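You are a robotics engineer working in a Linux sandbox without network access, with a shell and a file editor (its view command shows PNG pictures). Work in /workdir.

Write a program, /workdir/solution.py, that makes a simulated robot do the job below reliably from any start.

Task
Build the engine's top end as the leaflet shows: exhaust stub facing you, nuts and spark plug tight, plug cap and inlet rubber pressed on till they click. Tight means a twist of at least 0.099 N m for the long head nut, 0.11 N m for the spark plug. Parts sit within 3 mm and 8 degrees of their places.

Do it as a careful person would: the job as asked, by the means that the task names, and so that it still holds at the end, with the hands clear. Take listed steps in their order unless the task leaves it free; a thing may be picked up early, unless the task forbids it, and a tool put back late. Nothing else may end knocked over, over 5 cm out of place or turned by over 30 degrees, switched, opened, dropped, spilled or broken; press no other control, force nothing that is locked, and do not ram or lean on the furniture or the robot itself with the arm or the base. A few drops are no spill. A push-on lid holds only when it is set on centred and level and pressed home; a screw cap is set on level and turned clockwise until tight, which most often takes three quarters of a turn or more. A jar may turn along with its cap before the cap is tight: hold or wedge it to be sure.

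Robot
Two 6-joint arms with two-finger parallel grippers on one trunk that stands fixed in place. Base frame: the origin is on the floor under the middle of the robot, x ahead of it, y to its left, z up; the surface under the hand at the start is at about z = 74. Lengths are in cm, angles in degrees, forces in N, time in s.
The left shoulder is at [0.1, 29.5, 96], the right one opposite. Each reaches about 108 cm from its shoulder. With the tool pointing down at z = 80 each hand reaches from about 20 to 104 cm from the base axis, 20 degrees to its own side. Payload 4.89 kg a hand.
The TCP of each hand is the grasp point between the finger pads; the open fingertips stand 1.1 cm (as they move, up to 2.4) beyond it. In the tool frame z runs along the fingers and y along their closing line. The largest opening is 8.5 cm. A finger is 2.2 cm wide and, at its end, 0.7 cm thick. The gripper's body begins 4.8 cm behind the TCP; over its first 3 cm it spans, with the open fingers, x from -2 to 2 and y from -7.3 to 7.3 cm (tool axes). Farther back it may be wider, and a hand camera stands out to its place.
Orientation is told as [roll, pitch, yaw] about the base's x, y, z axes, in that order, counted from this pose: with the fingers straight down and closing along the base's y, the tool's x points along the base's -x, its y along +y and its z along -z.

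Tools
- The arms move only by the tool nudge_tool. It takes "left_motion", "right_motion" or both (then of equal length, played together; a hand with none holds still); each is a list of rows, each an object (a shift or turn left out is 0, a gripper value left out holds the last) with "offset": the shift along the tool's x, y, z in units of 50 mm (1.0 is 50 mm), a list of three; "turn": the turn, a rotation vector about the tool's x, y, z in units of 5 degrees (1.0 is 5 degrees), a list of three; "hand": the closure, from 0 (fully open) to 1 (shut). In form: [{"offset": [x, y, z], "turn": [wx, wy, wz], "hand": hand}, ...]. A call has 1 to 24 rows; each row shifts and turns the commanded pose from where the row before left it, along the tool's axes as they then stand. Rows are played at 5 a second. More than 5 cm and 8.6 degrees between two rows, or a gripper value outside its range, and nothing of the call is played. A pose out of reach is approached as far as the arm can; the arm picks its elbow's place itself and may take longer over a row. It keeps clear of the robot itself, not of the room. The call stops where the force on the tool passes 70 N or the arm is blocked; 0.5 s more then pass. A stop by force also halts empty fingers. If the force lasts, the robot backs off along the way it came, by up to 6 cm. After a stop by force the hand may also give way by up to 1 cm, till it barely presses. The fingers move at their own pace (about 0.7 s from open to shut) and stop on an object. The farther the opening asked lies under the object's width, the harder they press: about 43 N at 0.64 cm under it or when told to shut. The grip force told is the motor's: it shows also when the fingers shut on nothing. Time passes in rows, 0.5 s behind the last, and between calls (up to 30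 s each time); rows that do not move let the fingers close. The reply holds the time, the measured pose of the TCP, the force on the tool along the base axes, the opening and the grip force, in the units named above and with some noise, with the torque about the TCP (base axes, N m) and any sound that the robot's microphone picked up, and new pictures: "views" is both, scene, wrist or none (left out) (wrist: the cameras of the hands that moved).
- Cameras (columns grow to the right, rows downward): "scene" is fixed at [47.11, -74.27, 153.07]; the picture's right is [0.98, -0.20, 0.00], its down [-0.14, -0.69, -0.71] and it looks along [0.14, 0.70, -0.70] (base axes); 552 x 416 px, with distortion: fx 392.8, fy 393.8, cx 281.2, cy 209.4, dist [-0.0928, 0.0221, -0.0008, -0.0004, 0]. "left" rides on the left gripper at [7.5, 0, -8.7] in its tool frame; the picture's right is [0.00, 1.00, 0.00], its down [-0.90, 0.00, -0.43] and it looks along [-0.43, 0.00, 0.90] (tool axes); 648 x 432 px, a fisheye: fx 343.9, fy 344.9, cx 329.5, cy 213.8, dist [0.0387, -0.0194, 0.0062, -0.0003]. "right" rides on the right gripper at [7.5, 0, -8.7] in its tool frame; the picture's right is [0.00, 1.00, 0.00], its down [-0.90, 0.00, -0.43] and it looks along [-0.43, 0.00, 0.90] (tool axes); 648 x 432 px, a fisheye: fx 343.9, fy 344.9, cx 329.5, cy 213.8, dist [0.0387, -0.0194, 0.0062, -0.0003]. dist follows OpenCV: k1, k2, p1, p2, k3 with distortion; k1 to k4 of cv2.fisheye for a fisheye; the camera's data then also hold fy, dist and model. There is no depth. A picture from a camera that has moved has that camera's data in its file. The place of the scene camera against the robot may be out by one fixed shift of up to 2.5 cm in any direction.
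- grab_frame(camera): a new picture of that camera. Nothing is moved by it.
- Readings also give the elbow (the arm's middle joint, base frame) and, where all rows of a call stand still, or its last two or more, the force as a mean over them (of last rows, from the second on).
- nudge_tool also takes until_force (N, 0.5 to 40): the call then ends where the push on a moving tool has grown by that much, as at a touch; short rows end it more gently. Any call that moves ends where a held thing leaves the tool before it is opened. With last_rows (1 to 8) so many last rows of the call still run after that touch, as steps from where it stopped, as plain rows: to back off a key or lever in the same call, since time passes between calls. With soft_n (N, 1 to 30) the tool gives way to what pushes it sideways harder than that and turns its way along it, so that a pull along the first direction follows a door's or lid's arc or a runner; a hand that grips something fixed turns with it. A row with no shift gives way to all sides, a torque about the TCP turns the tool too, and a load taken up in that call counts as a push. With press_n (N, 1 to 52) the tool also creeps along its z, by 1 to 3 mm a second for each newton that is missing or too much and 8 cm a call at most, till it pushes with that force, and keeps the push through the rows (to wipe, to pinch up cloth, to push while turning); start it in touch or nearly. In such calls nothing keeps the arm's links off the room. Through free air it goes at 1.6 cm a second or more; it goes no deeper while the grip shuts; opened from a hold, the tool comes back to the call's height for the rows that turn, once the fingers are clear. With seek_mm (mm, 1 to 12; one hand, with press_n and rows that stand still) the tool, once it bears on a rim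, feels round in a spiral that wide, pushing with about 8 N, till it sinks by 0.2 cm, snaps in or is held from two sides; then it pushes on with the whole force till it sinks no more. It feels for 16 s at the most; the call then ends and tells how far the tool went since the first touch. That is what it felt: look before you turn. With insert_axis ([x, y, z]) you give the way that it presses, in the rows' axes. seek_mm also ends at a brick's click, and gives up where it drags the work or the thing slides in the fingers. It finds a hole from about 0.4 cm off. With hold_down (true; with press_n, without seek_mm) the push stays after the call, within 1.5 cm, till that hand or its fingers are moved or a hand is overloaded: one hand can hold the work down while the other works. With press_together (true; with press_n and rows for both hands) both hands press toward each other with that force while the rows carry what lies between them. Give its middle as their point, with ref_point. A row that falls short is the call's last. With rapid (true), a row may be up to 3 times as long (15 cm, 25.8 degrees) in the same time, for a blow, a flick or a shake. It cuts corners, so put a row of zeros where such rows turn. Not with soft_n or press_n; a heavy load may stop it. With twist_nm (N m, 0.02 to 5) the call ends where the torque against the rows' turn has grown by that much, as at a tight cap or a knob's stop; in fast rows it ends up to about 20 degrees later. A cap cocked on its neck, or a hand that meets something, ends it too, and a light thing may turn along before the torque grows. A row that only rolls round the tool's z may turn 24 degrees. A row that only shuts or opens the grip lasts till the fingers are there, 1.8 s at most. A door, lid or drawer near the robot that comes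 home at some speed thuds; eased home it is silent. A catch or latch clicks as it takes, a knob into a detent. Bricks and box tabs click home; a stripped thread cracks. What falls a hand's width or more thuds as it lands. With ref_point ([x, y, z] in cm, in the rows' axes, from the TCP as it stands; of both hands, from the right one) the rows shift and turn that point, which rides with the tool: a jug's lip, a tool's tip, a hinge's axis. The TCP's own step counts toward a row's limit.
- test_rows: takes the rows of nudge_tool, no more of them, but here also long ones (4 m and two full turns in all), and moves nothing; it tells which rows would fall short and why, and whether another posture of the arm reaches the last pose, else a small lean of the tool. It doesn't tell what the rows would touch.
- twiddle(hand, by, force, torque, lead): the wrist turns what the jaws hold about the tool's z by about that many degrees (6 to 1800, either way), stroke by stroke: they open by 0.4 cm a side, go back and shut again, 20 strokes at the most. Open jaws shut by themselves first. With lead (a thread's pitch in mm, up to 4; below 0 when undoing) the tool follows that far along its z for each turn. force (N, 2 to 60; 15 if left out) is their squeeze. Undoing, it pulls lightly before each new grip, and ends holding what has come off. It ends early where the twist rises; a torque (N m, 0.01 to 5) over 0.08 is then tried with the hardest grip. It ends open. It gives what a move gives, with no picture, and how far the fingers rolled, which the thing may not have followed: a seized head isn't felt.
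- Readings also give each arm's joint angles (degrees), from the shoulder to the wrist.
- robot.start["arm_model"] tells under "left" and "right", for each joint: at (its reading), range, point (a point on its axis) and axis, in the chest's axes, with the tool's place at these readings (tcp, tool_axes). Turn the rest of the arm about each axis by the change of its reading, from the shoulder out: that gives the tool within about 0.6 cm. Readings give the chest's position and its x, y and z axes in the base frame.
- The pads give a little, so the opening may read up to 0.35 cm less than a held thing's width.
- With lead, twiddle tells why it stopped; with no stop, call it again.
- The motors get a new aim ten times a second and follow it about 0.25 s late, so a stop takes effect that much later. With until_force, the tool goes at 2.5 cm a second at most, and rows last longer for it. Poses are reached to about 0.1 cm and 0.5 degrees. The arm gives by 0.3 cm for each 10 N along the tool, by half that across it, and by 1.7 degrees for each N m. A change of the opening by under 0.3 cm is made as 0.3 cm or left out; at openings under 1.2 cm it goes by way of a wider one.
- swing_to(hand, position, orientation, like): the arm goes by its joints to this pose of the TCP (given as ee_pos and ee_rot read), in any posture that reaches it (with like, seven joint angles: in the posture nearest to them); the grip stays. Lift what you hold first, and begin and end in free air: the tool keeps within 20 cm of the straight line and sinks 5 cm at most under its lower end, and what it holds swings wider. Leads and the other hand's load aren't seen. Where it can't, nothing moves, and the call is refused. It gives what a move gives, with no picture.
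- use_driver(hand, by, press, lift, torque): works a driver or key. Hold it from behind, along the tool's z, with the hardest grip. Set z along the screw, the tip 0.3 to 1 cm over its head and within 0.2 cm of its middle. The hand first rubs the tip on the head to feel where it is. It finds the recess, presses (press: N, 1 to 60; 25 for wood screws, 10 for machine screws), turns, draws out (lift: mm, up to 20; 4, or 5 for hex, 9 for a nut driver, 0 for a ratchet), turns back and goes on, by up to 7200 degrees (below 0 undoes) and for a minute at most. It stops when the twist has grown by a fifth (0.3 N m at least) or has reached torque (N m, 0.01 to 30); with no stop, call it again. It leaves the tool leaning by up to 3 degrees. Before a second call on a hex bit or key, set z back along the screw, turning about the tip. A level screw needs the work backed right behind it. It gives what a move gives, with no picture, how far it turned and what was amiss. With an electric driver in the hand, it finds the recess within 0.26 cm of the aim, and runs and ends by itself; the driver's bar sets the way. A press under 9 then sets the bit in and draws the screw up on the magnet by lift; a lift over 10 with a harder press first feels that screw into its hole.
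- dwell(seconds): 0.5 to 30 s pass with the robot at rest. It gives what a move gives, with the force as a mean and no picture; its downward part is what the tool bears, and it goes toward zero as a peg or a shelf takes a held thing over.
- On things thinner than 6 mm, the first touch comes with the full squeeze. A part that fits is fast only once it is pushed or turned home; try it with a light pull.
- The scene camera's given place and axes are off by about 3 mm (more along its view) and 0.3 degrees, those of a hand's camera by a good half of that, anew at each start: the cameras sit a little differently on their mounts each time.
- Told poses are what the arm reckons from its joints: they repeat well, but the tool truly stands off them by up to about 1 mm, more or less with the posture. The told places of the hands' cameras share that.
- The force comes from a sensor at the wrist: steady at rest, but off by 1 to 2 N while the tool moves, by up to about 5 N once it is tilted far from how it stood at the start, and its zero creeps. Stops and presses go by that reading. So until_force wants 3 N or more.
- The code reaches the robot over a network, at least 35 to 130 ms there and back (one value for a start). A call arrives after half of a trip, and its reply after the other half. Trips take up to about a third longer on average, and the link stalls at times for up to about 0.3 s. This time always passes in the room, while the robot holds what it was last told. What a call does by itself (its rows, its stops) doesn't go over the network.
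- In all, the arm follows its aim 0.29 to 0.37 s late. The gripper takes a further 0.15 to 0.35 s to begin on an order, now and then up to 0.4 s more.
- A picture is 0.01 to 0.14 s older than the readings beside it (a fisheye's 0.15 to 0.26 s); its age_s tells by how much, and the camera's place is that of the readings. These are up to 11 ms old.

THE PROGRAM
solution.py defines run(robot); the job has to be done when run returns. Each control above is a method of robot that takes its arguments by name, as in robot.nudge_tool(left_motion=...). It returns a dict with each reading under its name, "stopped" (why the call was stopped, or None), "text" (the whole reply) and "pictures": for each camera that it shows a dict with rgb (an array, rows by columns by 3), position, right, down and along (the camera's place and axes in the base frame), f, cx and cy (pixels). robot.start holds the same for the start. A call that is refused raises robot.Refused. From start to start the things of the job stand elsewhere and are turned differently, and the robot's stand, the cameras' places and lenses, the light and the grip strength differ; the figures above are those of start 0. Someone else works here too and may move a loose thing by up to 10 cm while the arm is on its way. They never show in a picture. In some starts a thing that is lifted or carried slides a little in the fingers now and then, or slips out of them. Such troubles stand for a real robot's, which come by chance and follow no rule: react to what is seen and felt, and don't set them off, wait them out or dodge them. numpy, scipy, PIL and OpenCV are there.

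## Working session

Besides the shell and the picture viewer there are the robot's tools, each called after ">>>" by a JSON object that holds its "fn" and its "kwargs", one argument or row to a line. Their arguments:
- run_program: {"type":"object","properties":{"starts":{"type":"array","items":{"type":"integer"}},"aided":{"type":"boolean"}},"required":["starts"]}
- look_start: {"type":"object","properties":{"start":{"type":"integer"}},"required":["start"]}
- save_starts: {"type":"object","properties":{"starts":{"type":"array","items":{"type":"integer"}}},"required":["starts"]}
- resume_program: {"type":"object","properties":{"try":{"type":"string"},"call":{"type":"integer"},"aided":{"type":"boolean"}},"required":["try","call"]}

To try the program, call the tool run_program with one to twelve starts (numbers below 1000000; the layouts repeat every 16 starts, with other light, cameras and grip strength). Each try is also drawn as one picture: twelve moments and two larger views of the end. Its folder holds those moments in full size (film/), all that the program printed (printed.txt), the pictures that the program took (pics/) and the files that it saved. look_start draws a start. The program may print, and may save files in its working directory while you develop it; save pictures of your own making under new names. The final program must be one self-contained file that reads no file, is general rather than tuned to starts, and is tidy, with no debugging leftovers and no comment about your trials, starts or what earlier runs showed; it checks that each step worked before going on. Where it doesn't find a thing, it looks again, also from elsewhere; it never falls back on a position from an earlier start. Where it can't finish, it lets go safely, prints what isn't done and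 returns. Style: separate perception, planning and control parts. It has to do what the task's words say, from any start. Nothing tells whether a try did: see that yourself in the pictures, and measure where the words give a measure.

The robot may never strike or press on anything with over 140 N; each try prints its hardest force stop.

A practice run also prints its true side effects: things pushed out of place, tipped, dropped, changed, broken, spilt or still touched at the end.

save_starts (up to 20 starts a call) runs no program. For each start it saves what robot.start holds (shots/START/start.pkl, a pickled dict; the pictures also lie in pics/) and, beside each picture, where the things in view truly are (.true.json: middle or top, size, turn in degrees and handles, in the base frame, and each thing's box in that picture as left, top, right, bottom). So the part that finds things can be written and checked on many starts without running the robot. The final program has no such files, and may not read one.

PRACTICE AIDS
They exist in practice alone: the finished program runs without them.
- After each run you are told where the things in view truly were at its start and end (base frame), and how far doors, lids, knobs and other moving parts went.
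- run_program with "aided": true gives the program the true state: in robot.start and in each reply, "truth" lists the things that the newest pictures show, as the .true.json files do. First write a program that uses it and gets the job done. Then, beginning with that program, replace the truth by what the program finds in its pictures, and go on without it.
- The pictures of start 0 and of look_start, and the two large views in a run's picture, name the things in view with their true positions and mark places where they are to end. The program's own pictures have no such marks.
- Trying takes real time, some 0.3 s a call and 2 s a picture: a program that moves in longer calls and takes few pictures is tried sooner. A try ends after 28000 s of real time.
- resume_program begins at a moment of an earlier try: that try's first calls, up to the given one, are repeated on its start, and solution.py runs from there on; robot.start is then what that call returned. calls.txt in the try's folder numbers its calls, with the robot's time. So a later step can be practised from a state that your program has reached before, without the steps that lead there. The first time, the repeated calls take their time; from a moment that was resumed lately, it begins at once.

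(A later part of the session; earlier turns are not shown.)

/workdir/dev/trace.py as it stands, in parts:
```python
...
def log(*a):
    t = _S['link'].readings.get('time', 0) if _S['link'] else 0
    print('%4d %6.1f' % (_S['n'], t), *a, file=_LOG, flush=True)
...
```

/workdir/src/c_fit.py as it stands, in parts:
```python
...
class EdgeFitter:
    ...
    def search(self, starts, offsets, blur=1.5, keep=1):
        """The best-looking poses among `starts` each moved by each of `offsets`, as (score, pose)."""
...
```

```bash
cd /workdir; sed -n 200,420p src/h_job.py; cat dev/chaos.py; cat dev/trace.py
```

```text
        felt = arm.grips(grip.width)
        if felt:
            arm.press(14, 4, seek_mm=2)
            arm.ease()
        arm.set_width(grip.opening)
        arm.settle(moved(home, 0.8 * Z))
        arm.set_width(ASTRIDE_STUD)
        for force in (30, 40, 52):
            arm.press(force)
        proud, astride = arm.tool[2, 3] - home[2, 3], arm.width < grip.width - 0.1
        arm.ease()
        self.handler.let_go(arm, grip.opening, grip.back)
        if proud < -0.8 and not felt:
            raise Missing
        if proud > 0.15 or not astride:
            self.handler.failures.append(grip.tool)
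            raise Setback('the dowel stands proud of its seat')

    def screw(self, thing):
        """Turns a part down its thread, stroke by stroke, until it is tight."""
        thread = THREADS[thing.kind]
        arm, strokes = self.crew.best_arm(lambda arm: strokes_for(self.crew.planners(arm, [thing]), thing.pose, thread, arm.joints))
        stroke, seen = self.come_to(arm, strokes, lambda stroke: stroke.tool(0), thread.opening)
        try:
            Spanner(arm, replace(stroke, axis=seen @ stroke.axis), thread).turn_until_tight()
        finally:
            self.handler.let_go(arm, thread.opening, Z)


class Spanner:
    """Uses the fingers as a spanner on a part's flats."""

    TIGHT = 0.16  # N m, well above what the job asks
    MOST_TURNS = 10

    def __init__(self, arm, stroke, thread):
        self.arm, self.stroke, self.thread = arm, stroke, thread
        self.shut, self.open = {'hand': 1.0}, {'hand': arm.closure(thread.opening)}

    def swing(self, degrees, pace=24.0):
        """Rows that take the tool round the part; only an upright tool may go fast."""
        count = math.ceil(abs(degrees) / (pace if self.stroke.upright else min(pace, 8.3)))
        return [self.arm.row(self.stroke.tool(0), self.stroke.tool(degrees / max(count, 1)))] * count

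    def go_back(self):
        arm = self.arm
        arm.play([self.open] + self.swing(-self.stroke.angle_of(arm.aim)))
        arm.trim()
        arm.slide(self.stroke.tool(0))

    def twist(self):
        return self.arm.twist(self.stroke.axis[:3, 3])

    def turn_until_tight(self):
        arm, sweep = self.arm, self.stroke.sweep
        self.start_thread()
        for _ in range(round(self.MOST_TURNS * 360 / (2 * sweep))):
            rows = [self.shut] + self.swing(sweep, self.thread.pace) + [self.open] + self.swing(-sweep)
            if arm.play(2 * rows, twist_nm=0.1)['stopped']:
                self.go_back()
                if self.tighten():
                    return
                self.go_back()
        raise Setback('the thread does not take hold')

    def start_thread(self):
        """A first slow stroke that bears lightly on the part."""
        arm = self.arm
        arm.set_width(0)
        if arm.width < 0.7 * self.thread.flats:
            raise Missing
        if not arm.grips(1.08 * self.thread.flats):
            raise Setback('the fingers missed the flats')
        arm.play(arm.rows([moved(arm.aim, -0.1 * Z)]) + self.swing(self.stroke.sweep, 8.0), twist_nm=0.1)
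        self.go_back()

    def tighten(self):
        """Turns on in small steps, over one flat at the most; tells whether the part bore the full twist."""
        arm, slack, twists = self.arm, self.twist(), []
        arm.set_width(0)
        for _ in range(17):
            arm.play(self.swing(4))
            twists.append(self.twist() - slack)
            if len(twists) > 1 and np.mean(twists[-2:]) > self.TIGHT:
                return True
            if len(twists) > 3 and max(twists) < 0.04 and arm.width < self.thread.flats + 0.04:
                break
        return False


# ======================================================================================
# The job
# ======================================================================================

AWKWARD = 4.0  # the cost of a grip from which on a part is better pushed clear first


class Job:
    """Goes through the leaflet's steps."""

    def __init__(self, robot):
        self.world = World(TABLE)
        self.crew = Crew(Link(robot), self.world)
        self.scout = Scout(self.crew)
        self.handler = Handler(self.crew)
        self.fastener = Fastener(self.crew, self.handler)
        self.steps = list(LEAFLET_STEPS)

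    def run(self):
        try:
            self.scout.begin()
            self.build()
            print('The top end is built.')
        except Setback as setback:
            print(f'Stopped: {setback}. Not done: {", ".join(place.kind.name for place in self.steps)}.')
        for arm in self.crew.arms:
            with contextlib.suppress(Setback):
                self.crew.park(arm)

    def build(self):
        while self.steps:
            self.install(self.steps[0])
            self.steps.pop(0)

    def install(self, place):
        for _ in range(3):
            thing, clicked = self.persist(10, lambda: self.set_on(self.fetch(place), place))
            try:
                return None if clicked else self.persist(5, lambda: self.fastener.fasten(thing))
            except Missing:
                self.world.things.remove(thing)
                self.scout.note_lost(thing.kind, thing.middle)
        raise Setback(f'the {place.kind.name} does not stay in its place')

    def persist(self, attempts, step):
        """Tries a step until it works, with empty hands each time."""
        for left in reversed(range(attempts)):
            try:
                return step()
            except Setback as setback:
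                self.free_hands()
                if not left:
                    raise
                print(f'Trying again: {setback}.')

    def free_hands(self):
        """Puts down what a hand holds; a part that has slipped out is to be looked for below the hand."""
        for arm in self.crew.arms:
            for _ in range(3):
                if arm.load and arm.grips(arm.load.width):
                    with contextlib.suppress(Setback):
                        self.handler.put_down(arm, self.handler.free_places(arm)[:5] + [arm.load.grip])
            if arm.load:
                self.scout.note_lost(arm.load.kind, apply(arm.tool @ arm.load.hold, (0, 0, 0)))
                if arm.grips(arm.load.width):
                    arm.slide(moved(arm.aim, (self.world.table - arm.aim[2, 3]) * Z), step=0.4, until_force=4)
                self.handler.let_go(arm, arm.load.width + 0.9, Z)

    def plan(self, thing, place, moving=True):
        """The better arm for a thing, its grips, and whether they bring the thing straight to its place."""
        floor, failures = float(self.world.floor(thing.middle)), self.handler.failures

        def clear(grips):
            return {arm: clear_grips(self.crew.planners(arm, [thing]), shunning(grips, failures), arm.joints) for arm in self.crew.arms}
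        fitting = clear(grips_of(thing, floor))
        plans = {arm: direct_grips(self.crew.planners(arm, [thing]), grips, place, self.world.engine, arm.joints)
                 for arm, grips in fitting.items()}
        direct = any(plans.values())
        if not direct and moving:
            plans = clear(list(moving_grips(thing))) if thing.kind.radius else fitting
        arm = min(plans, key=lambda arm: (plans[arm][0].cost if plans[arm] else np.inf,
                                          flat_distance(arm.kinematics.points[0], thing.middle)))
        return arm, plans[arm], direct

    def fetch(self, place):
        """Takes up a part for this place, after moving it if it lies awkwardly; gives the arm that holds it."""
        thing = self.scout.candidates(place.kind)[0]
        for _ in range(4):
            thing = self.scout.close_up(self.plan(thing, place)[0], thing)
            arm, grips, direct = self.plan(thing, place)
            if not grips or grips[0].cost > AWKWARD:
                try:
                    self.handler.shove(thing)
                    continue
                except Setback:
                    if not grips:
                        thing.contrast = 0.0
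                        raise
            self.handler.pick(arm, thing, grips)
            if direct:
                return arm
            options = self.handler.free_places(arm)
            suited = (grip for grip in options[:24:3] if self.plan(Thing(thing.kind, grip.part), place, False)[2])
            thing = self.handler.put_down(arm, [*itertools.islice(suited, 1), *options])
        raise Setback(f'the {thing.kind.name} can only be held in the wrong way')

    def set_on(self, arm, place):
        """Brings the held part into its place and lets go of it; gives the thing, and whether it has clicked home."""
        kind = place.kind
        setting, engine = self.handler.aim_at(arm, place)
        clicks = self.crew.link.clicks
        self.handler.lower(arm, place, engine)
        clicked = kind in SNAPPING and (self.crew.link.clicks > clicks or self.fastener.press_till_click(arm, (8, 15)))
        self.handler.let_go(arm, setting.opening, setting.back)
        thing = Thing(kind, self.world.engine @ shift(z=place.seat) @ setting.frame, fitted=True)
        self.world.things.append(thing)
        return thing, clicked


def run(robot):
    Job(robot).run()


# ---- dev only: lets parts fall on purpose, to practise getting them back
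import random
CHAOS = {'p': 0.5, 'armed': False, 'rng': None, 'kind': None}
TRUE = {'green gasket': 'green', 'copper gasket': 'copper', 'barrel': 'barrel', 'head': 'cylinder head', 'dowel': 'dowel', 'washer': 'washer', 'head nut': 'nut', 'spark plug': 'spark', 'plug cap': 'cap', 'inlet rubber': 'rubber'}
_call3 = Link.call
def call3(self, name, **kw):
    r = _call3(self, name, **kw)
    if r.get('truth') and CHAOS['kind'] and name == 'grab_frame':
        T = r['truth']['things'] if isinstance(r['truth'], dict) else r['truth']
        s = '; '.join('%s t%s' % (t['centre'], t.get('tilt', 0)) for t in T if TRUE[CHAOS['kind'].name] in t['name'] and tuple(t['centre']) not in CHAOS['seen'])
        CHAOS['seen'] |= {tuple(t['centre']) for t in T}
        if s and not any(a.load for a in _S['job'].crew.arms): log('TRUE', s)
    return r
CHAOS['seen'] = set()
Link.call = call3
_play = Arm.play
def play(self, rows, **options):
    if CHAOS['armed'] and CHAOS.get('following') and self.load and len(rows) > 6:
        CHAOS['armed'] = False
        k = CHAOS['rng'].randint(2, len(rows) - 1)
        rows = [dict(r) for r in rows[:k]]; rows[max(k - 3, 0)]['hand'] = self.closure(self.width + 1.0)
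        _play(self, rows); r = _play(self, [{'hand': 1.0}, {}])
        log('DROP', self.load.kind.name, self.tool[:3, 3], 'rel', apply(inverse(_S['job'].world.engine), self.tool[:3, 3]))
        return dict(r, stopped='dropped on purpose')
    return _play(self, rows, **options)
Arm.play = play
_aim = Handler.aim_at
def aim_at(self, arm, place):
    CHAOS['following'] = True
    try: return _aim(self, arm, place)
    finally: CHAOS['following'] = False
Handler.aim_at = aim_at
_install = Job.install
def install(self, place):
    CHAOS['rng'] = CHAOS['rng'] or random.Random(int(1000 * self.world.engine[0, 3]))
    CHAOS['armed'] = CHAOS['rng'].random() < {GREEN: .8, COPPER: .8, WASHER: .5, NUT: .3, BARREL: .5, HEAD: .5}.get(place.kind, CHAOS['p']); CHAOS['kind'] = place.kind
    dropped = CHAOS['armed']
    try:
        _install(self, place); log('RESULT', place.kind.name, 'dropped' if dropped else '', 'ok')
    except Exception as e:
        log('RESULT', place.kind.name, 'dropped' if dropped else '', 'FAILED', e if isinstance(e, Setback) else traceback.format_exc())
        if place.kind in (BARREL, HEAD, PLUG): raise
        self.free_hands()
Job.install = install
_persist = Job.persist
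def persist(self, attempts, step):
    with contextlib.redirect_stdout(None): return _persist(self, min(attempts, 6), step)
Job.persist = persist


# ---- dev tracing (never part of the final program)
import pickle, time as _time, traceback
np.set_printoptions(precision=2, suppress=True, linewidth=200)
_LOG = open('log.txt', 'w'); _S = {'n': 0, 'views': 0, 'link': None, 'job': None}
def log(*a):
    t = _S['link'].readings.get('time', 0) if _S['link'] else 0
    print('%4d %6.1f' % (_S['n'], t), *a, file=_LOG, flush=True)
def _short(r):
    t = r['text']
    keep = [l for l in t.split('\n') if not any(l.startswith(k) for k in ('left_', 'right_', 'left joints', 'right joints', 'chest', 'time', 'stops'))]
    return ' | '.join(keep).replace("the force on the tool changed by as much as was asked; the commanded pose now lies on the row's line, as far along as the tool got", 'TOUCH')[:260]
_call = Link.call
def call(self, name, **kw):
    _S['link'] = self; r = _call(self, name, **kw); _S['n'] += 1
    side = 'left' if 'left_motion' in kw else 'right' if 'right_motion' in kw else None
    txt = _short(r) if name != 'grab_frame' else ''
    if side and (len(kw) > 1 or txt or any('hand' in row for row in kw[side + '_motion'])):
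        log('   .', side[0], len(kw[side + '_motion']), {k: v for k, v in kw.items() if k not in (side + '_motion', 'insert_axis')} or '', np.array(r[side + '_ee_pos']), 'w', r[side + '_width'], 'g', r[side + '_grasp_force'], 'F', np.array(r[side + '_contact_force']), 'Tz', r[side + '_wrist_torque'][2], txt)
    elif 'heard' in txt: log('   .', name, txt)
    if name == 'grab_frame': _S['pic'] = r['pictures'][kw['camera']]
    return r
Link.call = call
_look = Arm.look
def look(self):
    v = _look(self); _S['views'] += 1; v.n = _S['views']; p = _S['pic']
    d = dict(jpg=cv2.imencode('.png', np.asarray(p['rgb'], np.uint8))[1], f=p['f'], fy=p['fy'], cx=p['cx'], cy=p['cy'], dist=p['dist'], camera=v.camera, tool=v.tool, width=v.width, side=self.side)
    if _S['job']: d['world'] = [(t.kind.name, t.pose, t.fitted) for t in _S['job'].world.things]
    if self.load: d['load'] = self.load.kind.name, self.load.hold
    with open('views.pkl', 'ab') as f: pickle.dump(d, f)
    return v
Arm.look = look
def _pose(p): return '%s z%s y%.0f' % (p[:3, 3], p[:3, 2], heading(p[:3, 0]))
def _wrap(owner, name, after=None, before=None):
    f = owner[name] if isinstance(owner, dict) else getattr(owner, name)
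    def g(*a, **k):
        if before: log(before(*a, **k))
        r = f(*a, **k)
        if after: log(after(r, *a, **k))
        return r
    if isinstance(owner, dict): owner[name] = g
    else: setattr(owner, name, g)
_G = globals()
_wrap(_G, 'detect', lambda r, kind, m, *a: 'detect %s v%s: ' % (kind.name, [v.n for v in m.views][-2:]) + '; '.join('%s c%.2f s%.2f%s' % (t.middle, t.contrast, t.support, ' z%.2f' % t.pose[2, 2] if kind.height else '') for t in r))
_wrap(_G, 'fit_again', lambda r, t, v, w: 'again v%d s%.2f/%.2f d%s' % (v.n, r.support, t.support, r.pose[:3, 3] - t.pose[:3, 3]))
_wrap(_G, 'fit_held', lambda r, k, v, h: 'held v%d s%.2f n%d d%s a%.1f' % (v.n, r.support, r.count, r.pose[:3, 3] - h[:3, 3], angle_between(r.pose[:3, 2], h[:3, 2])))
_wrap(_G, 'fit_engine', lambda r, vs, w, *a: 'engine v%d s%.2f n%d d%s y%.2f' % (vs[-1].n, r.support, r.count, r.pose[:3, 3] - w.engine[:3, 3], heading(r.pose[:3, 0])))
#_wrap(_G, 'fit_on_engine', lambda r, p, f, vs, w: 'ON v%d %s s%.2f n%d off%s lean%.1f' % (vs[-1].n, p.kind.name, r.support, r.count, r.pose[:3, 3] - (*p.spot, p.seat), angle_between(r.pose[:3, 2], Z)))
_wrap(Job, 'plan', lambda r, j, t, p, *a: 'plan %s %s' % (r[0].side, ('cost %.2f lean %.0f open %.1f direct %s' % (r[1][0].cost, angle_between(r[1][0].tool[:3, 2], -Z), r[1][0].opening, r[2])) if r[1] else 'NONE'))
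_wrap(Job, 'install', before=lambda j, p: '==== %s %s' % (p.kind.name, p.spot))
_wrap(Handler, 'aim_at', lambda r, h, arm, p: 'aimed lean %.0f err %s' % (angle_between(arm.tool[:3, 2], -Z), (inverse(r[1]) @ arm.tool @ arm.load.hold)[:3, 3] - (*p.spot, p.entry + .3)))
_wrap(Handler, 'lower', lambda r, h, arm, p, e: 'lowered %s' % ((inverse(e) @ arm.tool @ arm.load.hold)[:3, 3] - (*p.spot, 0)))
_wrap(Handler, 'put_down', lambda r, *a: 'put down ' + _pose(r.pose))
_wrap(Spanner, 'twist', lambda r, s: 'twist %.3f w%.2f' % (r, s.arm.width))
_wrap(Spanner, 'tighten', lambda r, s: 'tightened %s' % r)
for _n in ('press_on_top', 'seat_dowel', 'screw'): _wrap(Fastener, _n, lambda r, *a, n=_n: 'done %s %s' % (n, r), lambda *a, n=_n: '-- ' + n)
_follow = Arm.follow
def follow(self, route, target, width=None):
    try: _follow(self, route, target, width)
    except Setback: log('   route', np.array(route).round(0).tolist(), 'target', _pose(target), 'at', _pose(self.tool), self.joints); raise
Arm.follow = follow
_init = Setback.__init__
def _setback(self, *a): _init(self, *a); log('SETBACK', *a)
Setback.__init__ = _setback
def run(robot):
    t0 = _time.time(); job = _S['job'] = Job(robot)
    try: job.run()
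    except Exception: log(traceback.format_exc()); print(traceback.format_exc()[-700:])
    print('calls', _S['n'], 'views', _S['views'], 'real %.0f cpu %.0f' % (_time.time() - t0, _time.process_time()))
_wrap(_G, 'detect_aloft', lambda r, k, vs, w: 'aloft %s v%s: %s' % (k.name, [v.n for v in vs], r and '%s z%.2f s%.2f' % (r.middle, r.pose[2, 2], r.support)))
_wrap(Handler, 'shove', lambda r, h, t: 'shoved to %s' % t.middle, lambda h, t: '-- shove %s' % t.middle)
_wrap(Handler, 'pick', before=lambda h, a, t, g: '-- pick %s z%.2f%s' % (t.middle, t.pose[2, 2], ' shallow' * int(g[0].shallow)))
```

```bash
cd /workdir; for s in 46 48 49 50 52 54; do echo "== $s"; grep "DROP\|RESULT\|SETBACK\|aloft\|shove" runs/029_start$s/log.txt | grep -v "on purpose" | sed 's/; the commanded pose.*//' | awk '{$2="";print}' | cut -c1-110 | uniq -f1 -c | tail -n +$( [ $s = 46 ] && echo 16 || echo 1) | grep -v "RESULT [a-z ]*  ok" | sed 's/^ *//'; done | cut -c1-120
```

```text
== 46
1 462  DROP head [56.24 14.63 99.35] rel [-8.21 21.71 25.35]
1 488  SETBACK the head slipped out
1 519  RESULT head dropped ok
1 554  RESULT washer ok
1 572  DROP washer [ 61.89 -35. 92.8 ] rel [ -2.6 -27.92 18.8 ]
1 613  RESULT washer dropped ok
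1 631  DROP washer [ 66.74 -21.23 105.65] rel [ 2.26 -14.16 31.65]
1 668  SETBACK the fingers missed the washer
1 693  RESULT washer dropped ok
1 713  SETBACK the fingers missed the washer
1 733  SETBACK the washer slipped out
1 759  DROP washer [ 70. -20.02 105.88] rel [ 5.52 -12.95 31.88]
3 788  SETBACK the washer is not where it seemed to be
1 841  RESULT washer dropped FAILED the washer is not where it seemed to be
1 897  RESULT head nut ok
1 917  DROP head nut [ 44.78 -19.66 83.09] rel [-19.7 -12.57 9.09]
1 981  RESULT head nut dropped ok
2 1055  RESULT head nut ok
1 1137  DROP spark plug [ 56.21 -26.21 100.12] rel [ -8.28 -19.13 26.12]
1 1221  RESULT spark plug dropped ok
1 1250  RESULT plug cap ok
== 48
1 48  DROP inlet rubber [ 62.69 -16.03 97.81] rel [ -6.83 -19.18 23.81]
1 92  RESULT inlet rubber dropped ok
2 145  RESULT dowel ok
1 215  DROP green gasket [74.35 24.07 93.91] rel [ 4.85 20.92 19.91]
1 251  RESULT green gasket dropped ok
1 282  RESULT barrel ok
1 300  DROP copper gasket [ 69.59 13.36 109.4 ] rel [ 0.08 10.21 35.4 ]
1 341  RESULT copper gasket dropped ok
1 359  DROP head [ 68.25 23.47 102.46] rel [-1.25 20.32 28.46]
1 379  SETBACK the head is not where it seemed to be
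1 418  SETBACK the fingers met something on their way down
1 452  RESULT head dropped ok
1 476  DROP washer [ 67.73 -8.99 109.86] rel [ -1.79 -12.14 35.86]
1 516  RESULT washer dropped ok
1 535  DROP washer [ 72.74 -10.05 108.02] rel [ 3.22 -13.2 34.02]
1 563  SETBACK the washer slipped out
1 582  SETBACK the fingers missed the washer
1 609  RESULT washer dropped ok
1 631  DROP washer [ 72.61 4.13 102.54] rel [ 3.1 0.98 28.54]
1 652  -- shove [89.82 5.87 74.1 ]
1 657  shoved to [86.81 13.38 74.1 ]
1 669  -- shove [89.84 5.9 74.1 ]
1 678  shoved to [86.9 13.25 74.1 ]
1 691  -- shove [89.82 5.9 74.09]
1 696  shoved to [86.69 13.28 74.09]
1 709  -- shove [89.81 5.89 74.09]
1 715  shoved to [86.72 13.32 74.09]
1 715  SETBACK the washer can only be held in the wrong way
1 733  SETBACK the fingers missed the washer
1 739  -- shove [ 73.26 -16.63 74.05]
1 744  shoved to [ 76.86 -18.21 74.05]
1 757  SETBACK the washer is not where it seemed to be
1 771  -- shove [89.81 5.9 74.1 ]
1 776  shoved to [89.86 13.83 74.1 ]
1 788  -- shove [89.81 5.9 74.11]
1 794  shoved to [89.88 13.96 74.11]
1 806  -- shove [89.85 5.88 74.1 ]
1 812  shoved to [89.8 13.94 74.1 ]
1 824  -- shove [89.84 5.97 74.09]
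1 831  shoved to [86.88 13.37 74.09]
1 831  SETBACK the washer can only be held in the wrong way
1 844  -- shove [89.81 5.9 74.08]
1 849  shoved to [86.76 13.37 74.08]
1 861  -- shove [89.82 5.91 74.08]
1 869  shoved to [88.25 2.28 74.08]
1 882  -- shove [89.81 5.91 74.09]
1 888  shoved to [88.27 2.19 74.09]
1 902  -- shove [89.8 5.94 74.1 ]
1 908  shoved to [89.7 13.91 74.1 ]
1 908  SETBACK the washer can only be held in the wrong way
1 908  RESULT washer dropped FAILED the washer can only be held in the wrong way
1 921  -- shove [89.83 5.97 74.09]
1 926  shoved to [86.7 13.39 74.09]
1 939  -- shove [89.82 5.91 74.08]
1 944  shoved to [86.88 13.24 74.08]
1 957  -- shove [89.83 5.9 74.09]
1 962  shoved to [86.7 13.29 74.09]
1 982  SETBACK the washer is not where it seemed to be
1 994  aloft washer v[200, 201, 202, 203]: [69.67 3.29 97.2 ] z0.94 s0.91
1 1006  aloft washer v[204, 205, 206, 207]: [69.76 3.21 97.23] z0.95 s0.88
1 1006  -- shove [69.76 3.21 97.23]
1 1006  SETBACK neither hand gets to the part
1 1018  aloft washer v[208, 209, 210, 211]: [68.92 7.68 96.78] z-0.00 s0.94
1 1018  -- shove [68.92 7.68 96.78]
1 1023  shoved to [60.91 7.69 96.78]
1 1035  aloft washer v[212, 213, 214, 215]: [70.28 7.77 96.77] z0.06 s0.87
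1 1035  -- shove [70.28 7.77 96.77]
1 1040  shoved to [62.19 7.86 96.77]
1 1052  aloft washer v[216, 217, 218, 219]: [70.4 7.77 96.78] z0.06 s0.89
1 1052  -- shove [70.4 7.77 96.78]
1 1057  shoved to [62.34 7.61 96.78]
1 1069  aloft washer v[220, 221, 222, 223]: [69.61 3.03 97.16] z0.92 s0.91
1 1069  -- shove [69.61 3.03 97.16]
1 1069  SETBACK neither hand gets to the part
1 1081  aloft washer v[224, 225, 226, 227]: [74.3 5.54 96.97] z0.02 s0.83
1 1081  -- shove [74.3 5.54 96.97]
1 1086  shoved to [74.31 9.53 96.97]
1 1098  aloft washer v[228, 229, 230, 231]: [69.66 3.11 97.16] z0.92 s0.86
1 1098  -- shove [69.66 3.11 97.16]
1 1098  SETBACK neither hand gets to the part
1 1111  aloft washer v[232, 233, 234, 235]: [69.67 3.03 97.16] z0.93 s0.87
1 1111  -- shove [69.67 3.03 97.16]
1 1111  SETBACK neither hand gets to the part
1 1123  aloft washer v[236, 237, 238, 239]: [69.66 3.02 97.18] z0.93 s0.91
1 1123  -- shove [69.66 3.02 97.18]
1 1123  SETBACK neither hand gets to the part
1 1123  RESULT washer dropped FAILED neither hand gets to the part
1 1176  RESULT head nut ok
1 1196  DROP head nut [ 66.86 -7.32 117.51] rel [ -2.66 -10.47 43.51]
1 1255  RESULT head nut dropped ok
1 1275  DROP head nut [ 74.69 1.68 113.31] rel [ 5.18 -1.47 39.31]
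1 1358  RESULT head nut dropped ok
1 1416  RESULT head nut ok
1 1457  DROP spark plug [ 56.85 -4.6 103.4 ] rel [-12.66 -7.74 29.4 ]
1 1526  RESULT spark plug dropped ok
1 1544  DROP plug cap [ 65.62 -27.58 93.78] rel [ -3.9 -30.73 19.78]
1 1601  RESULT plug cap dropped ok
== 49
1 75  RESULT inlet rubber ok
1 124  RESULT dowel ok
1 141  SETBACK the right arm did not get through (stopped in row 13 (right hand): the held thing left the tool
1 209  RESULT dowel ok
1 231  DROP green gasket [86.38 23.01 88.13] rel [ 6.82 20.11 14.13]
1 260  RESULT green gasket dropped ok
1 291  RESULT barrel ok
1 319  RESULT copper gasket ok
1 345  RESULT head ok
1 365  DROP washer [ 76.57 -20.09 93.68] rel [ -2.83 -23.03 19.68]
1 403  RESULT washer dropped ok
1 423  DROP washer [ 81.72 -18.17 106.28] rel [ 2.31 -21.09 32.28]
1 437  -- shove [ 79.22 -12.77 74.09]
1 443  shoved to [ 67.31 -12.76 74.09]
1 455  -- shove [ 79.23 -12.77 74.09]
1 462  shoved to [ 67.2 -12.52 74.09]
1 474  SETBACK the washer is not where it seemed to be
1 500  RESULT washer dropped ok
1 518  SETBACK the fingers met something on their way down
1 538  DROP washer [ 80. -15.43 96.06] rel [ 0.58 -18.36 22.06]
1 546  -- shove [ 79.19 -12.8 74.07]
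1 554  shoved to [ 67.04 -12.76 74.07]
2 580  SETBACK the washer is not where it seemed to be
1 625  SETBACK no washer was found
1 679  SETBACK the washer is not where it seemed to be
1 679  RESULT washer dropped FAILED the washer is not where it seemed to be
1 685  -- shove [ 79.23 -12.77 74.06]
1 691  shoved to [ 67.26 -12.62 74.06]
1 703  -- shove [ 79.22 -12.77 74.08]
1 709  shoved to [ 67.13 -12.8 74.08]
1 721  -- shove [ 76.3 -12.86 74.08]
1 727  shoved to [ 64.29 -12.92 74.08]
1 765  SETBACK the washer slipped out
1 773  -- shove [ 79.21 -12.76 74.09]
1 781  shoved to [ 67.3 -12.79 74.09]
1 799  -- shove [ 79.24 -12.74 74.08]
1 806  shoved to [ 75.55 -14.32 74.08]
1 835  -- shove [ 79.23 -12.74 74.08]
1 842  shoved to [ 67.33 -12.61 74.08]
1 854  -- shove [ 76.31 -12.88 74.05]
1 860  shoved to [ 64.39 -12.82 74.05]
1 860  SETBACK the washer can only be held in the wrong way
1 884  SETBACK the washer is not where it seemed to be
1 896  -- shove [ 76.32 -12.88 74.06]
1 904  shoved to [ 64.23 -12.91 74.06]
2 916  SETBACK the washer is not where it seemed to be
1 966  -- shove [ 76.32 -12.85 74.1 ]
1 972  shoved to [ 64.33 -12.84 74.1 ]
1 984  -- shove [ 75.26 -12.86 74.08]
1 989  shoved to [ 67.27 -12.81 74.08]
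1 1001  SETBACK the washer is not where it seemed to be
1 1001  RESULT washer FAILED the washer is not where it seemed to be
1 1056  RESULT head nut ok
1 1064  -- shove [86.05 3.45 75.23]
1 1064  SETBACK neither hand gets to the part
1 1187  RESULT head nut ok
1 1195  -- shove [86.04 3.47 75.32]
1 1195  SETBACK neither hand gets to the part
1 1203  -- shove [86.04 3.43 75.26]
1 1203  SETBACK neither hand gets to the part
1 1211  -- shove [86.06 3.46 75.28]
1 1211  SETBACK neither hand gets to the part
1 1219  -- shove [86.05 3.44 75.23]
1 1219  SETBACK the left arm has no free way
1 1227  -- shove [86.05 3.48 75.29]
1 1227  SETBACK neither hand gets to the part
1 1235  -- shove [86.03 3.37 75.12]
1 1235  SETBACK the left arm has no free way
1 1235  RESULT head nut FAILED the left arm has no free way
1 1242  -- shove [86.03 3.46 75.28]
1 1242  SETBACK neither hand gets to the part
1 1249  -- shove [86.04 3.45 75.27]
1 1249  SETBACK neither hand gets to the part
1 1257  -- shove [86.07 3.52 75.37]
1 1257  SETBACK neither hand gets to the part
1 1265  -- shove [86.06 3.47 75.3 ]
1 1265  SETBACK neither hand gets to the part
1 1273  -- shove [86.05 3.48 75.3 ]
1 1273  SETBACK neither hand gets to the part
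1 1281  -- shove [86.05 3.49 75.33]
1 1281  SETBACK neither hand gets to the part
1 1281  RESULT head nut dropped FAILED neither hand gets to the part
1 1300  DROP spark plug [ 60.84 -13.55 87.29] rel [-18.59 -16.55 13.29]
1 1360  RESULT spark plug dropped ok
5 1381  SETBACK the fingers met something on their way down
1 1488  DROP plug cap [ 82.56 -16.9 90.61] rel [ 3.15 -19.82 16.61]
== 50
1 49  DROP inlet rubber [ 79.88 -50.57 86.48] rel [ 5.45 -53.42 12.48]
1 89  RESULT inlet rubber dropped ok
1 139  RESULT dowel ok
1 164  DROP dowel [ 71.71 0.92 105.02] rel [-2.8 -1.94 31.02]
1 187  SETBACK the dowel is not where it seemed to be
1 199  aloft dowel v[39, 40, 41, 42]: None
4 212  SETBACK the dowel is not where it seemed to be
1 326  RESULT dowel dropped FAILED the dowel is not where it seemed to be
1 345  DROP green gasket [ 73.91 5.43 105.96] rel [-0.6 2.57 31.96]
1 394  RESULT green gasket dropped ok
1 431  RESULT barrel ok
1 449  DROP copper gasket [ 74.72 13.83 106.15] rel [ 0.2 10.98 32.15]
1 478  SETBACK the copper gasket slipped out
1 518  RESULT copper gasket dropped ok
1 545  RESULT head ok
1 576  RESULT washer ok
1 596  DROP washer [ 77.52 -6.57 105.27] rel [ 3.03 -9.42 31.27]
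1 610  SETBACK the washer is not where it seemed to be
1 635  RESULT washer dropped ok
1 665  RESULT washer ok
1 678  aloft washer v[148, 149, 150, 151]: [74.6 2.84 97.25] z0.93 s0.80
1 690  aloft washer v[152, 153, 154, 155]: [74.55 2.77 97.24] z0.94 s0.88
1 690  -- shove [74.55 2.77 97.24]
1 690  SETBACK neither hand gets to the part
1 703  aloft washer v[156, 157, 158, 159]: [77.8 1.8 96.74] z0.07 s0.88
1 703  -- shove [77.8 1.8 96.74]
1 703  SETBACK neither hand gets to the part
1 715  aloft washer v[160, 161, 162, 163]: [74.5 -1.78 96.81] z0.10 s0.86
1 715  -- shove [74.5 -1.78 96.81]
1 725  shoved to [66.44 -1.65 96.81]
1 739  aloft washer v[164, 165, 166, 167]: [75.63 -1.57 96.83] z-0.09 s0.82
1 739  -- shove [75.63 -1.57 96.83]
1 747  shoved to [67.48 -1.56 96.83]
1 760  aloft washer v[168, 169, 170, 171]: [75.66 -1.6 96.84] z-0.07 s0.85
1 760  -- shove [75.66 -1.6 96.84]
1 760  SETBACK neither hand gets to the part
1 772  aloft washer v[172, 173, 174, 175]: [74.56 2.79 97.22] z0.92 s0.87
1 772  -- shove [74.56 2.79 97.22]
1 772  SETBACK neither hand gets to the part
1 785  aloft washer v[176, 177, 178, 179]: [77.82 1.79 96.79] z0.08 s0.89
1 785  -- shove [77.82 1.79 96.79]
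1 785  SETBACK neither hand gets to the part
1 797  aloft washer v[180, 181, 182, 183]: [74.4 -1.84 96.82] z0.03 s0.88
1 797  -- shove [74.4 -1.84 96.82]
1 804  shoved to [66.38 -1.83 96.82]
1 817  aloft washer v[184, 185, 186, 187]: [77.81 1.8 96.77] z0.08 s0.88
1 817  -- shove [77.81 1.8 96.77]
1 817  SETBACK neither hand gets to the part
1 817  RESULT washer dropped FAILED neither hand gets to the part
1 837  DROP head nut [ 85.04 -20.29 86.24] rel [ 10.56 -23.13 12.24]
1 914  RESULT head nut dropped ok
3 968  RESULT head nut ok
1 1164  RESULT spark plug ok
1 1208  RESULT plug cap ok
== 52
1 48  DROP inlet rubber [ 93.17 -20.59 86.13] rel [ 18.65 -23.46 12.13]
1 86  RESULT inlet rubber dropped ok
1 107  DROP dowel [64.98 5.75 86.34] rel [-9.54 2.88 12.34]
1 157  RESULT dowel dropped ok
1 210  RESULT dowel ok
1 230  DROP green gasket [ 74.77 5.64 105.41] rel [ 0.25 2.77 31.41]
1 268  RESULT green gasket dropped ok
1 289  DROP barrel [69.87 21.74 93.84] rel [-4.66 18.87 19.84]
1 314  SETBACK the left arm did not get through (stopped in row 5 (left hand): the held thing left the tool
1 359  RESULT barrel dropped ok
1 377  DROP copper gasket [ 74.46 5.78 101.84] rel [-0.06 2.91 27.84]
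1 408  SETBACK the copper gasket is not where it seemed to be
1 420  aloft copper gasket v[78, 79, 80, 81]: [74.4 3.02 94.06] z0.99 s0.89
1 432  aloft copper gasket v[82, 83, 84, 85]: [74.5 2.94 94.15] z0.99 s0.85
1 432  -- shove [74.5 2.94 94.15]
1 432  SETBACK neither hand gets to the part
1 445  aloft copper gasket v[86, 87, 88, 89]: [74.4 3.03 94.02] z0.99 s0.83
1 445  -- shove [74.4 3.03 94.02]
1 445  SETBACK neither hand gets to the part
1 459  aloft copper gasket v[90, 91, 92, 93]: [74.39 3. 93.97] z0.99 s0.81
1 459  -- shove [74.39 3. 93.97]
1 459  SETBACK neither hand gets to the part
1 471  aloft copper gasket v[94, 95, 96, 97]: [74.38 2.98 93.97] z0.99 s0.81
1 471  -- shove [74.38 2.98 93.97]
1 471  SETBACK neither hand gets to the part
1 471  RESULT copper gasket dropped FAILED neither hand gets to the part
1 487  SETBACK the fingers missed the head
1 522  RESULT head ok
4 550  RESULT washer ok
2 688  RESULT head nut ok
1 771  SETBACK the head nut slipped out
1 790  SETBACK the head nut is not where it seemed to be
1 811  SETBACK the right arm did not get through (stopped in row 4 (right hand): the held thing left the tool
1 888  RESULT head nut ok
1 901  aloft head nut v[161, 162, 163, 164]: None
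1 940  SETBACK the head nut is not where it seemed to be
4 966  SETBACK no head nut was found
1 1083  SETBACK the head nut is not where it seemed to be
1 1083  RESULT head nut FAILED the head nut is not where it seemed to be
1 1140  RESULT spark plug ok
1 1167  DROP plug cap [ 84.48 -37.79 87.65] rel [ 9.97 -40.66 13.65]
1 1205  RESULT plug cap dropped ok
== 54
1 48  DROP inlet rubber [ 69.86 -7.61 100.16] rel [ 0.36 -10.66 26.16]
1 64  SETBACK the inlet rubber is not where it seemed to be
1 77  aloft inlet rubber v[19, 20, 21, 22]: None
1 131  RESULT inlet rubber dropped ok
1 190  RESULT dowel ok
1 200  SETBACK the dowel has moved
1 218  DROP dowel [ 75.46 -11.87 93.76] rel [ 5.96 -14.92 19.76]
1 283  RESULT dowel dropped ok
1 304  DROP green gasket [74.98 15.17 94.84] rel [ 5.46 12.12 20.84]
1 341  RESULT green gasket dropped ok
1 370  DROP barrel [ 71.34 10.47 113.38] rel [ 1.82 7.42 39.38]
1 388  SETBACK the barrel is not where it seemed to be
1 401  aloft barrel v[82, 83, 84, 85]: None
2 439  SETBACK the barrel is not where it seemed to be
1 516  -- shove [82.01 40.42 81.09]
1 522  shoved to [80.5 36.73 81.09]
1 540  SETBACK the barrel is not where it seemed to be
1 566  SETBACK no barrel was found
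1 566  RESULT barrel dropped FAILED no barrel was found
```

```bash
cd /workdir; python3 - <<'E'
import glob,re
for f in sorted(glob.glob('runs/0*/log.txt')):
    L=open(f).read().split('\n'); kind=None; last=None
    for i,l in enumerate(L):
        if '====' in l: kind=l.split('====')[1].strip()[:10]
        if '   . ' in l and 'left the tool' in l:
            pick=[x for x in L[max(0,i-12):i] if '   . ' in x and re.search(r' g [1-9]',x)]
            m=re.search(r'\[([^\]]*)\] w',l); p=re.search(r'\[([^\]]*)\] w',pick[0]) if pick else None
            print(f[5:16],kind,'at',m.group(1),'| from',p and p.group(1),'|',l.split('. ')[1][:6],re.search(r'row \d+',l).group(0))
E
```

```text
021_start34 inlet rubb at  79.79 -50.64  77.78 | from None | r 2  [ row 2
021_start36 inlet rubb at  93.85 -19.61  77.63 | from None | r 2  [ row 2
021_start36 green gask at  76.46  15.18 104.16 | from 80.72 20.31 77.87 | l 18   row 8
021_start38 inlet rubb at  72.19 -31.71  78.37 | from None | r 2  [ row 2
021_start38 head (0.0, at 54.63 12.26 83.52 | from 54.65 12.28 77.75 | l 6  [ row 6
021_start38 head nut ( at  56.84  -4.13 100.29 | from 48.36 -3.87 76.77 | l 24   row 21
021_start40 inlet rubb at 74.48 -6.84 94.32 | from 74.54 -6.77 89.61 | r 4  [ row 4
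021_start40 head nut ( at  64.86 -20.16  91.9  | from  56.07 -36.53  77.69 | r 24   row 11
021_start41 head nut ( at  91.44 -39.69  82.45 | from  91.45 -39.68  76.74 | r 6  [ row 6
021_start41 head nut ( at 60.21 -8.34 82.59 | from 60.23 -8.33 76.77 | r 6  [ row 6
021_start42 inlet rubb at  91.38 -24.6   77.87 | from None | r 6  [ row 1
021_start42 head nut ( at  69.35  -8.4  103.43 | from  63.49 -12.47  76.83 | l 24   row 18
021_start45 inlet rubb at 101.92 -38.2   77.7  | from None | r 2  [ row 2
021_start45 green gask at 90.8  23.88 97.12 | from 93.63 23.22 77.84 | l 24   row 6
021_start47 dowel (2.9 at 63.65  7.86 99.57 | from 58.76 10.72 76.91 | r 24   row 24
021_start47 head nut ( at  80.41 -10.31 104.07 | from  74.82 -43.19  77.71 | r 16   row 4
029_start37 inlet rubb at 78.11 17.6  77.68 | from 78.29 17.28 77.75 | l 2  [ row 2
029_start43 green gask at 53.07 -2.44 81.93 | from 53.08 -2.45 76.66 | r 6  [ row 6
029_start43 copper gas at  74.91  21.92 101.81 | from 78.84 33.63 77.86 | l 22   row 12
029_start43 head nut ( at 84.54 -8.   81.25 | from 82.94 -4.35 77.12 | r 23   row 1
029_start46 inlet rubb at  66.  -24.8  77.5 | from None | r 2  [ row 2
029_start46 green gask at 49.67 15.38 95.69 | from 42.97 17.25 77.27 | r 22   row 6
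029_start46 head (0.0, at 53.84 17.04 83.24 | from 53.85 17.03 77.95 | l 6  [ row 6
029_start46 washer (-2 at  74.18 -21.59  76.65 | from None | r 2  [ row 2
029_start48 inlet rubb at  67.63 -17.43  77.39 | from None | r 2  [ row 2
029_start48 inlet rubb at  67.58 -17.46  81.79 | from  67.63 -17.43  77.39 | r 6  [ row 5
029_start49 dowel (2.9 at 66.49  1.13 91.55 | from 63.1  -5.53 76.91 | r 24   row 13
029_start49 head nut ( at  82.87  -0.51 102.14 | from  81.89   0.41 101.02 | r 24 { row 2
029_start49 head nut ( at  82.62  -0.4  101.88 | from  81.89   0.4  100.96 | r 24 { row 12
029_start50 inlet rubb at 74.49 -6.87 92.65 | from 74.94 -8.11 89.05 | r 4  [ row 3
029_start52 barrel (0. at 68.59 19.93 97.35 | from 63.41 22.04 81.62 | l 19   row 5
029_start52 head nut ( at  69.59  -2.3  108.18 | from  57.16 -14.51  76.78 | r 9  [ row 4
029_start54 inlet rubb at  65.85 -31.26  78.2  | from None | r 2  [ row 2
```

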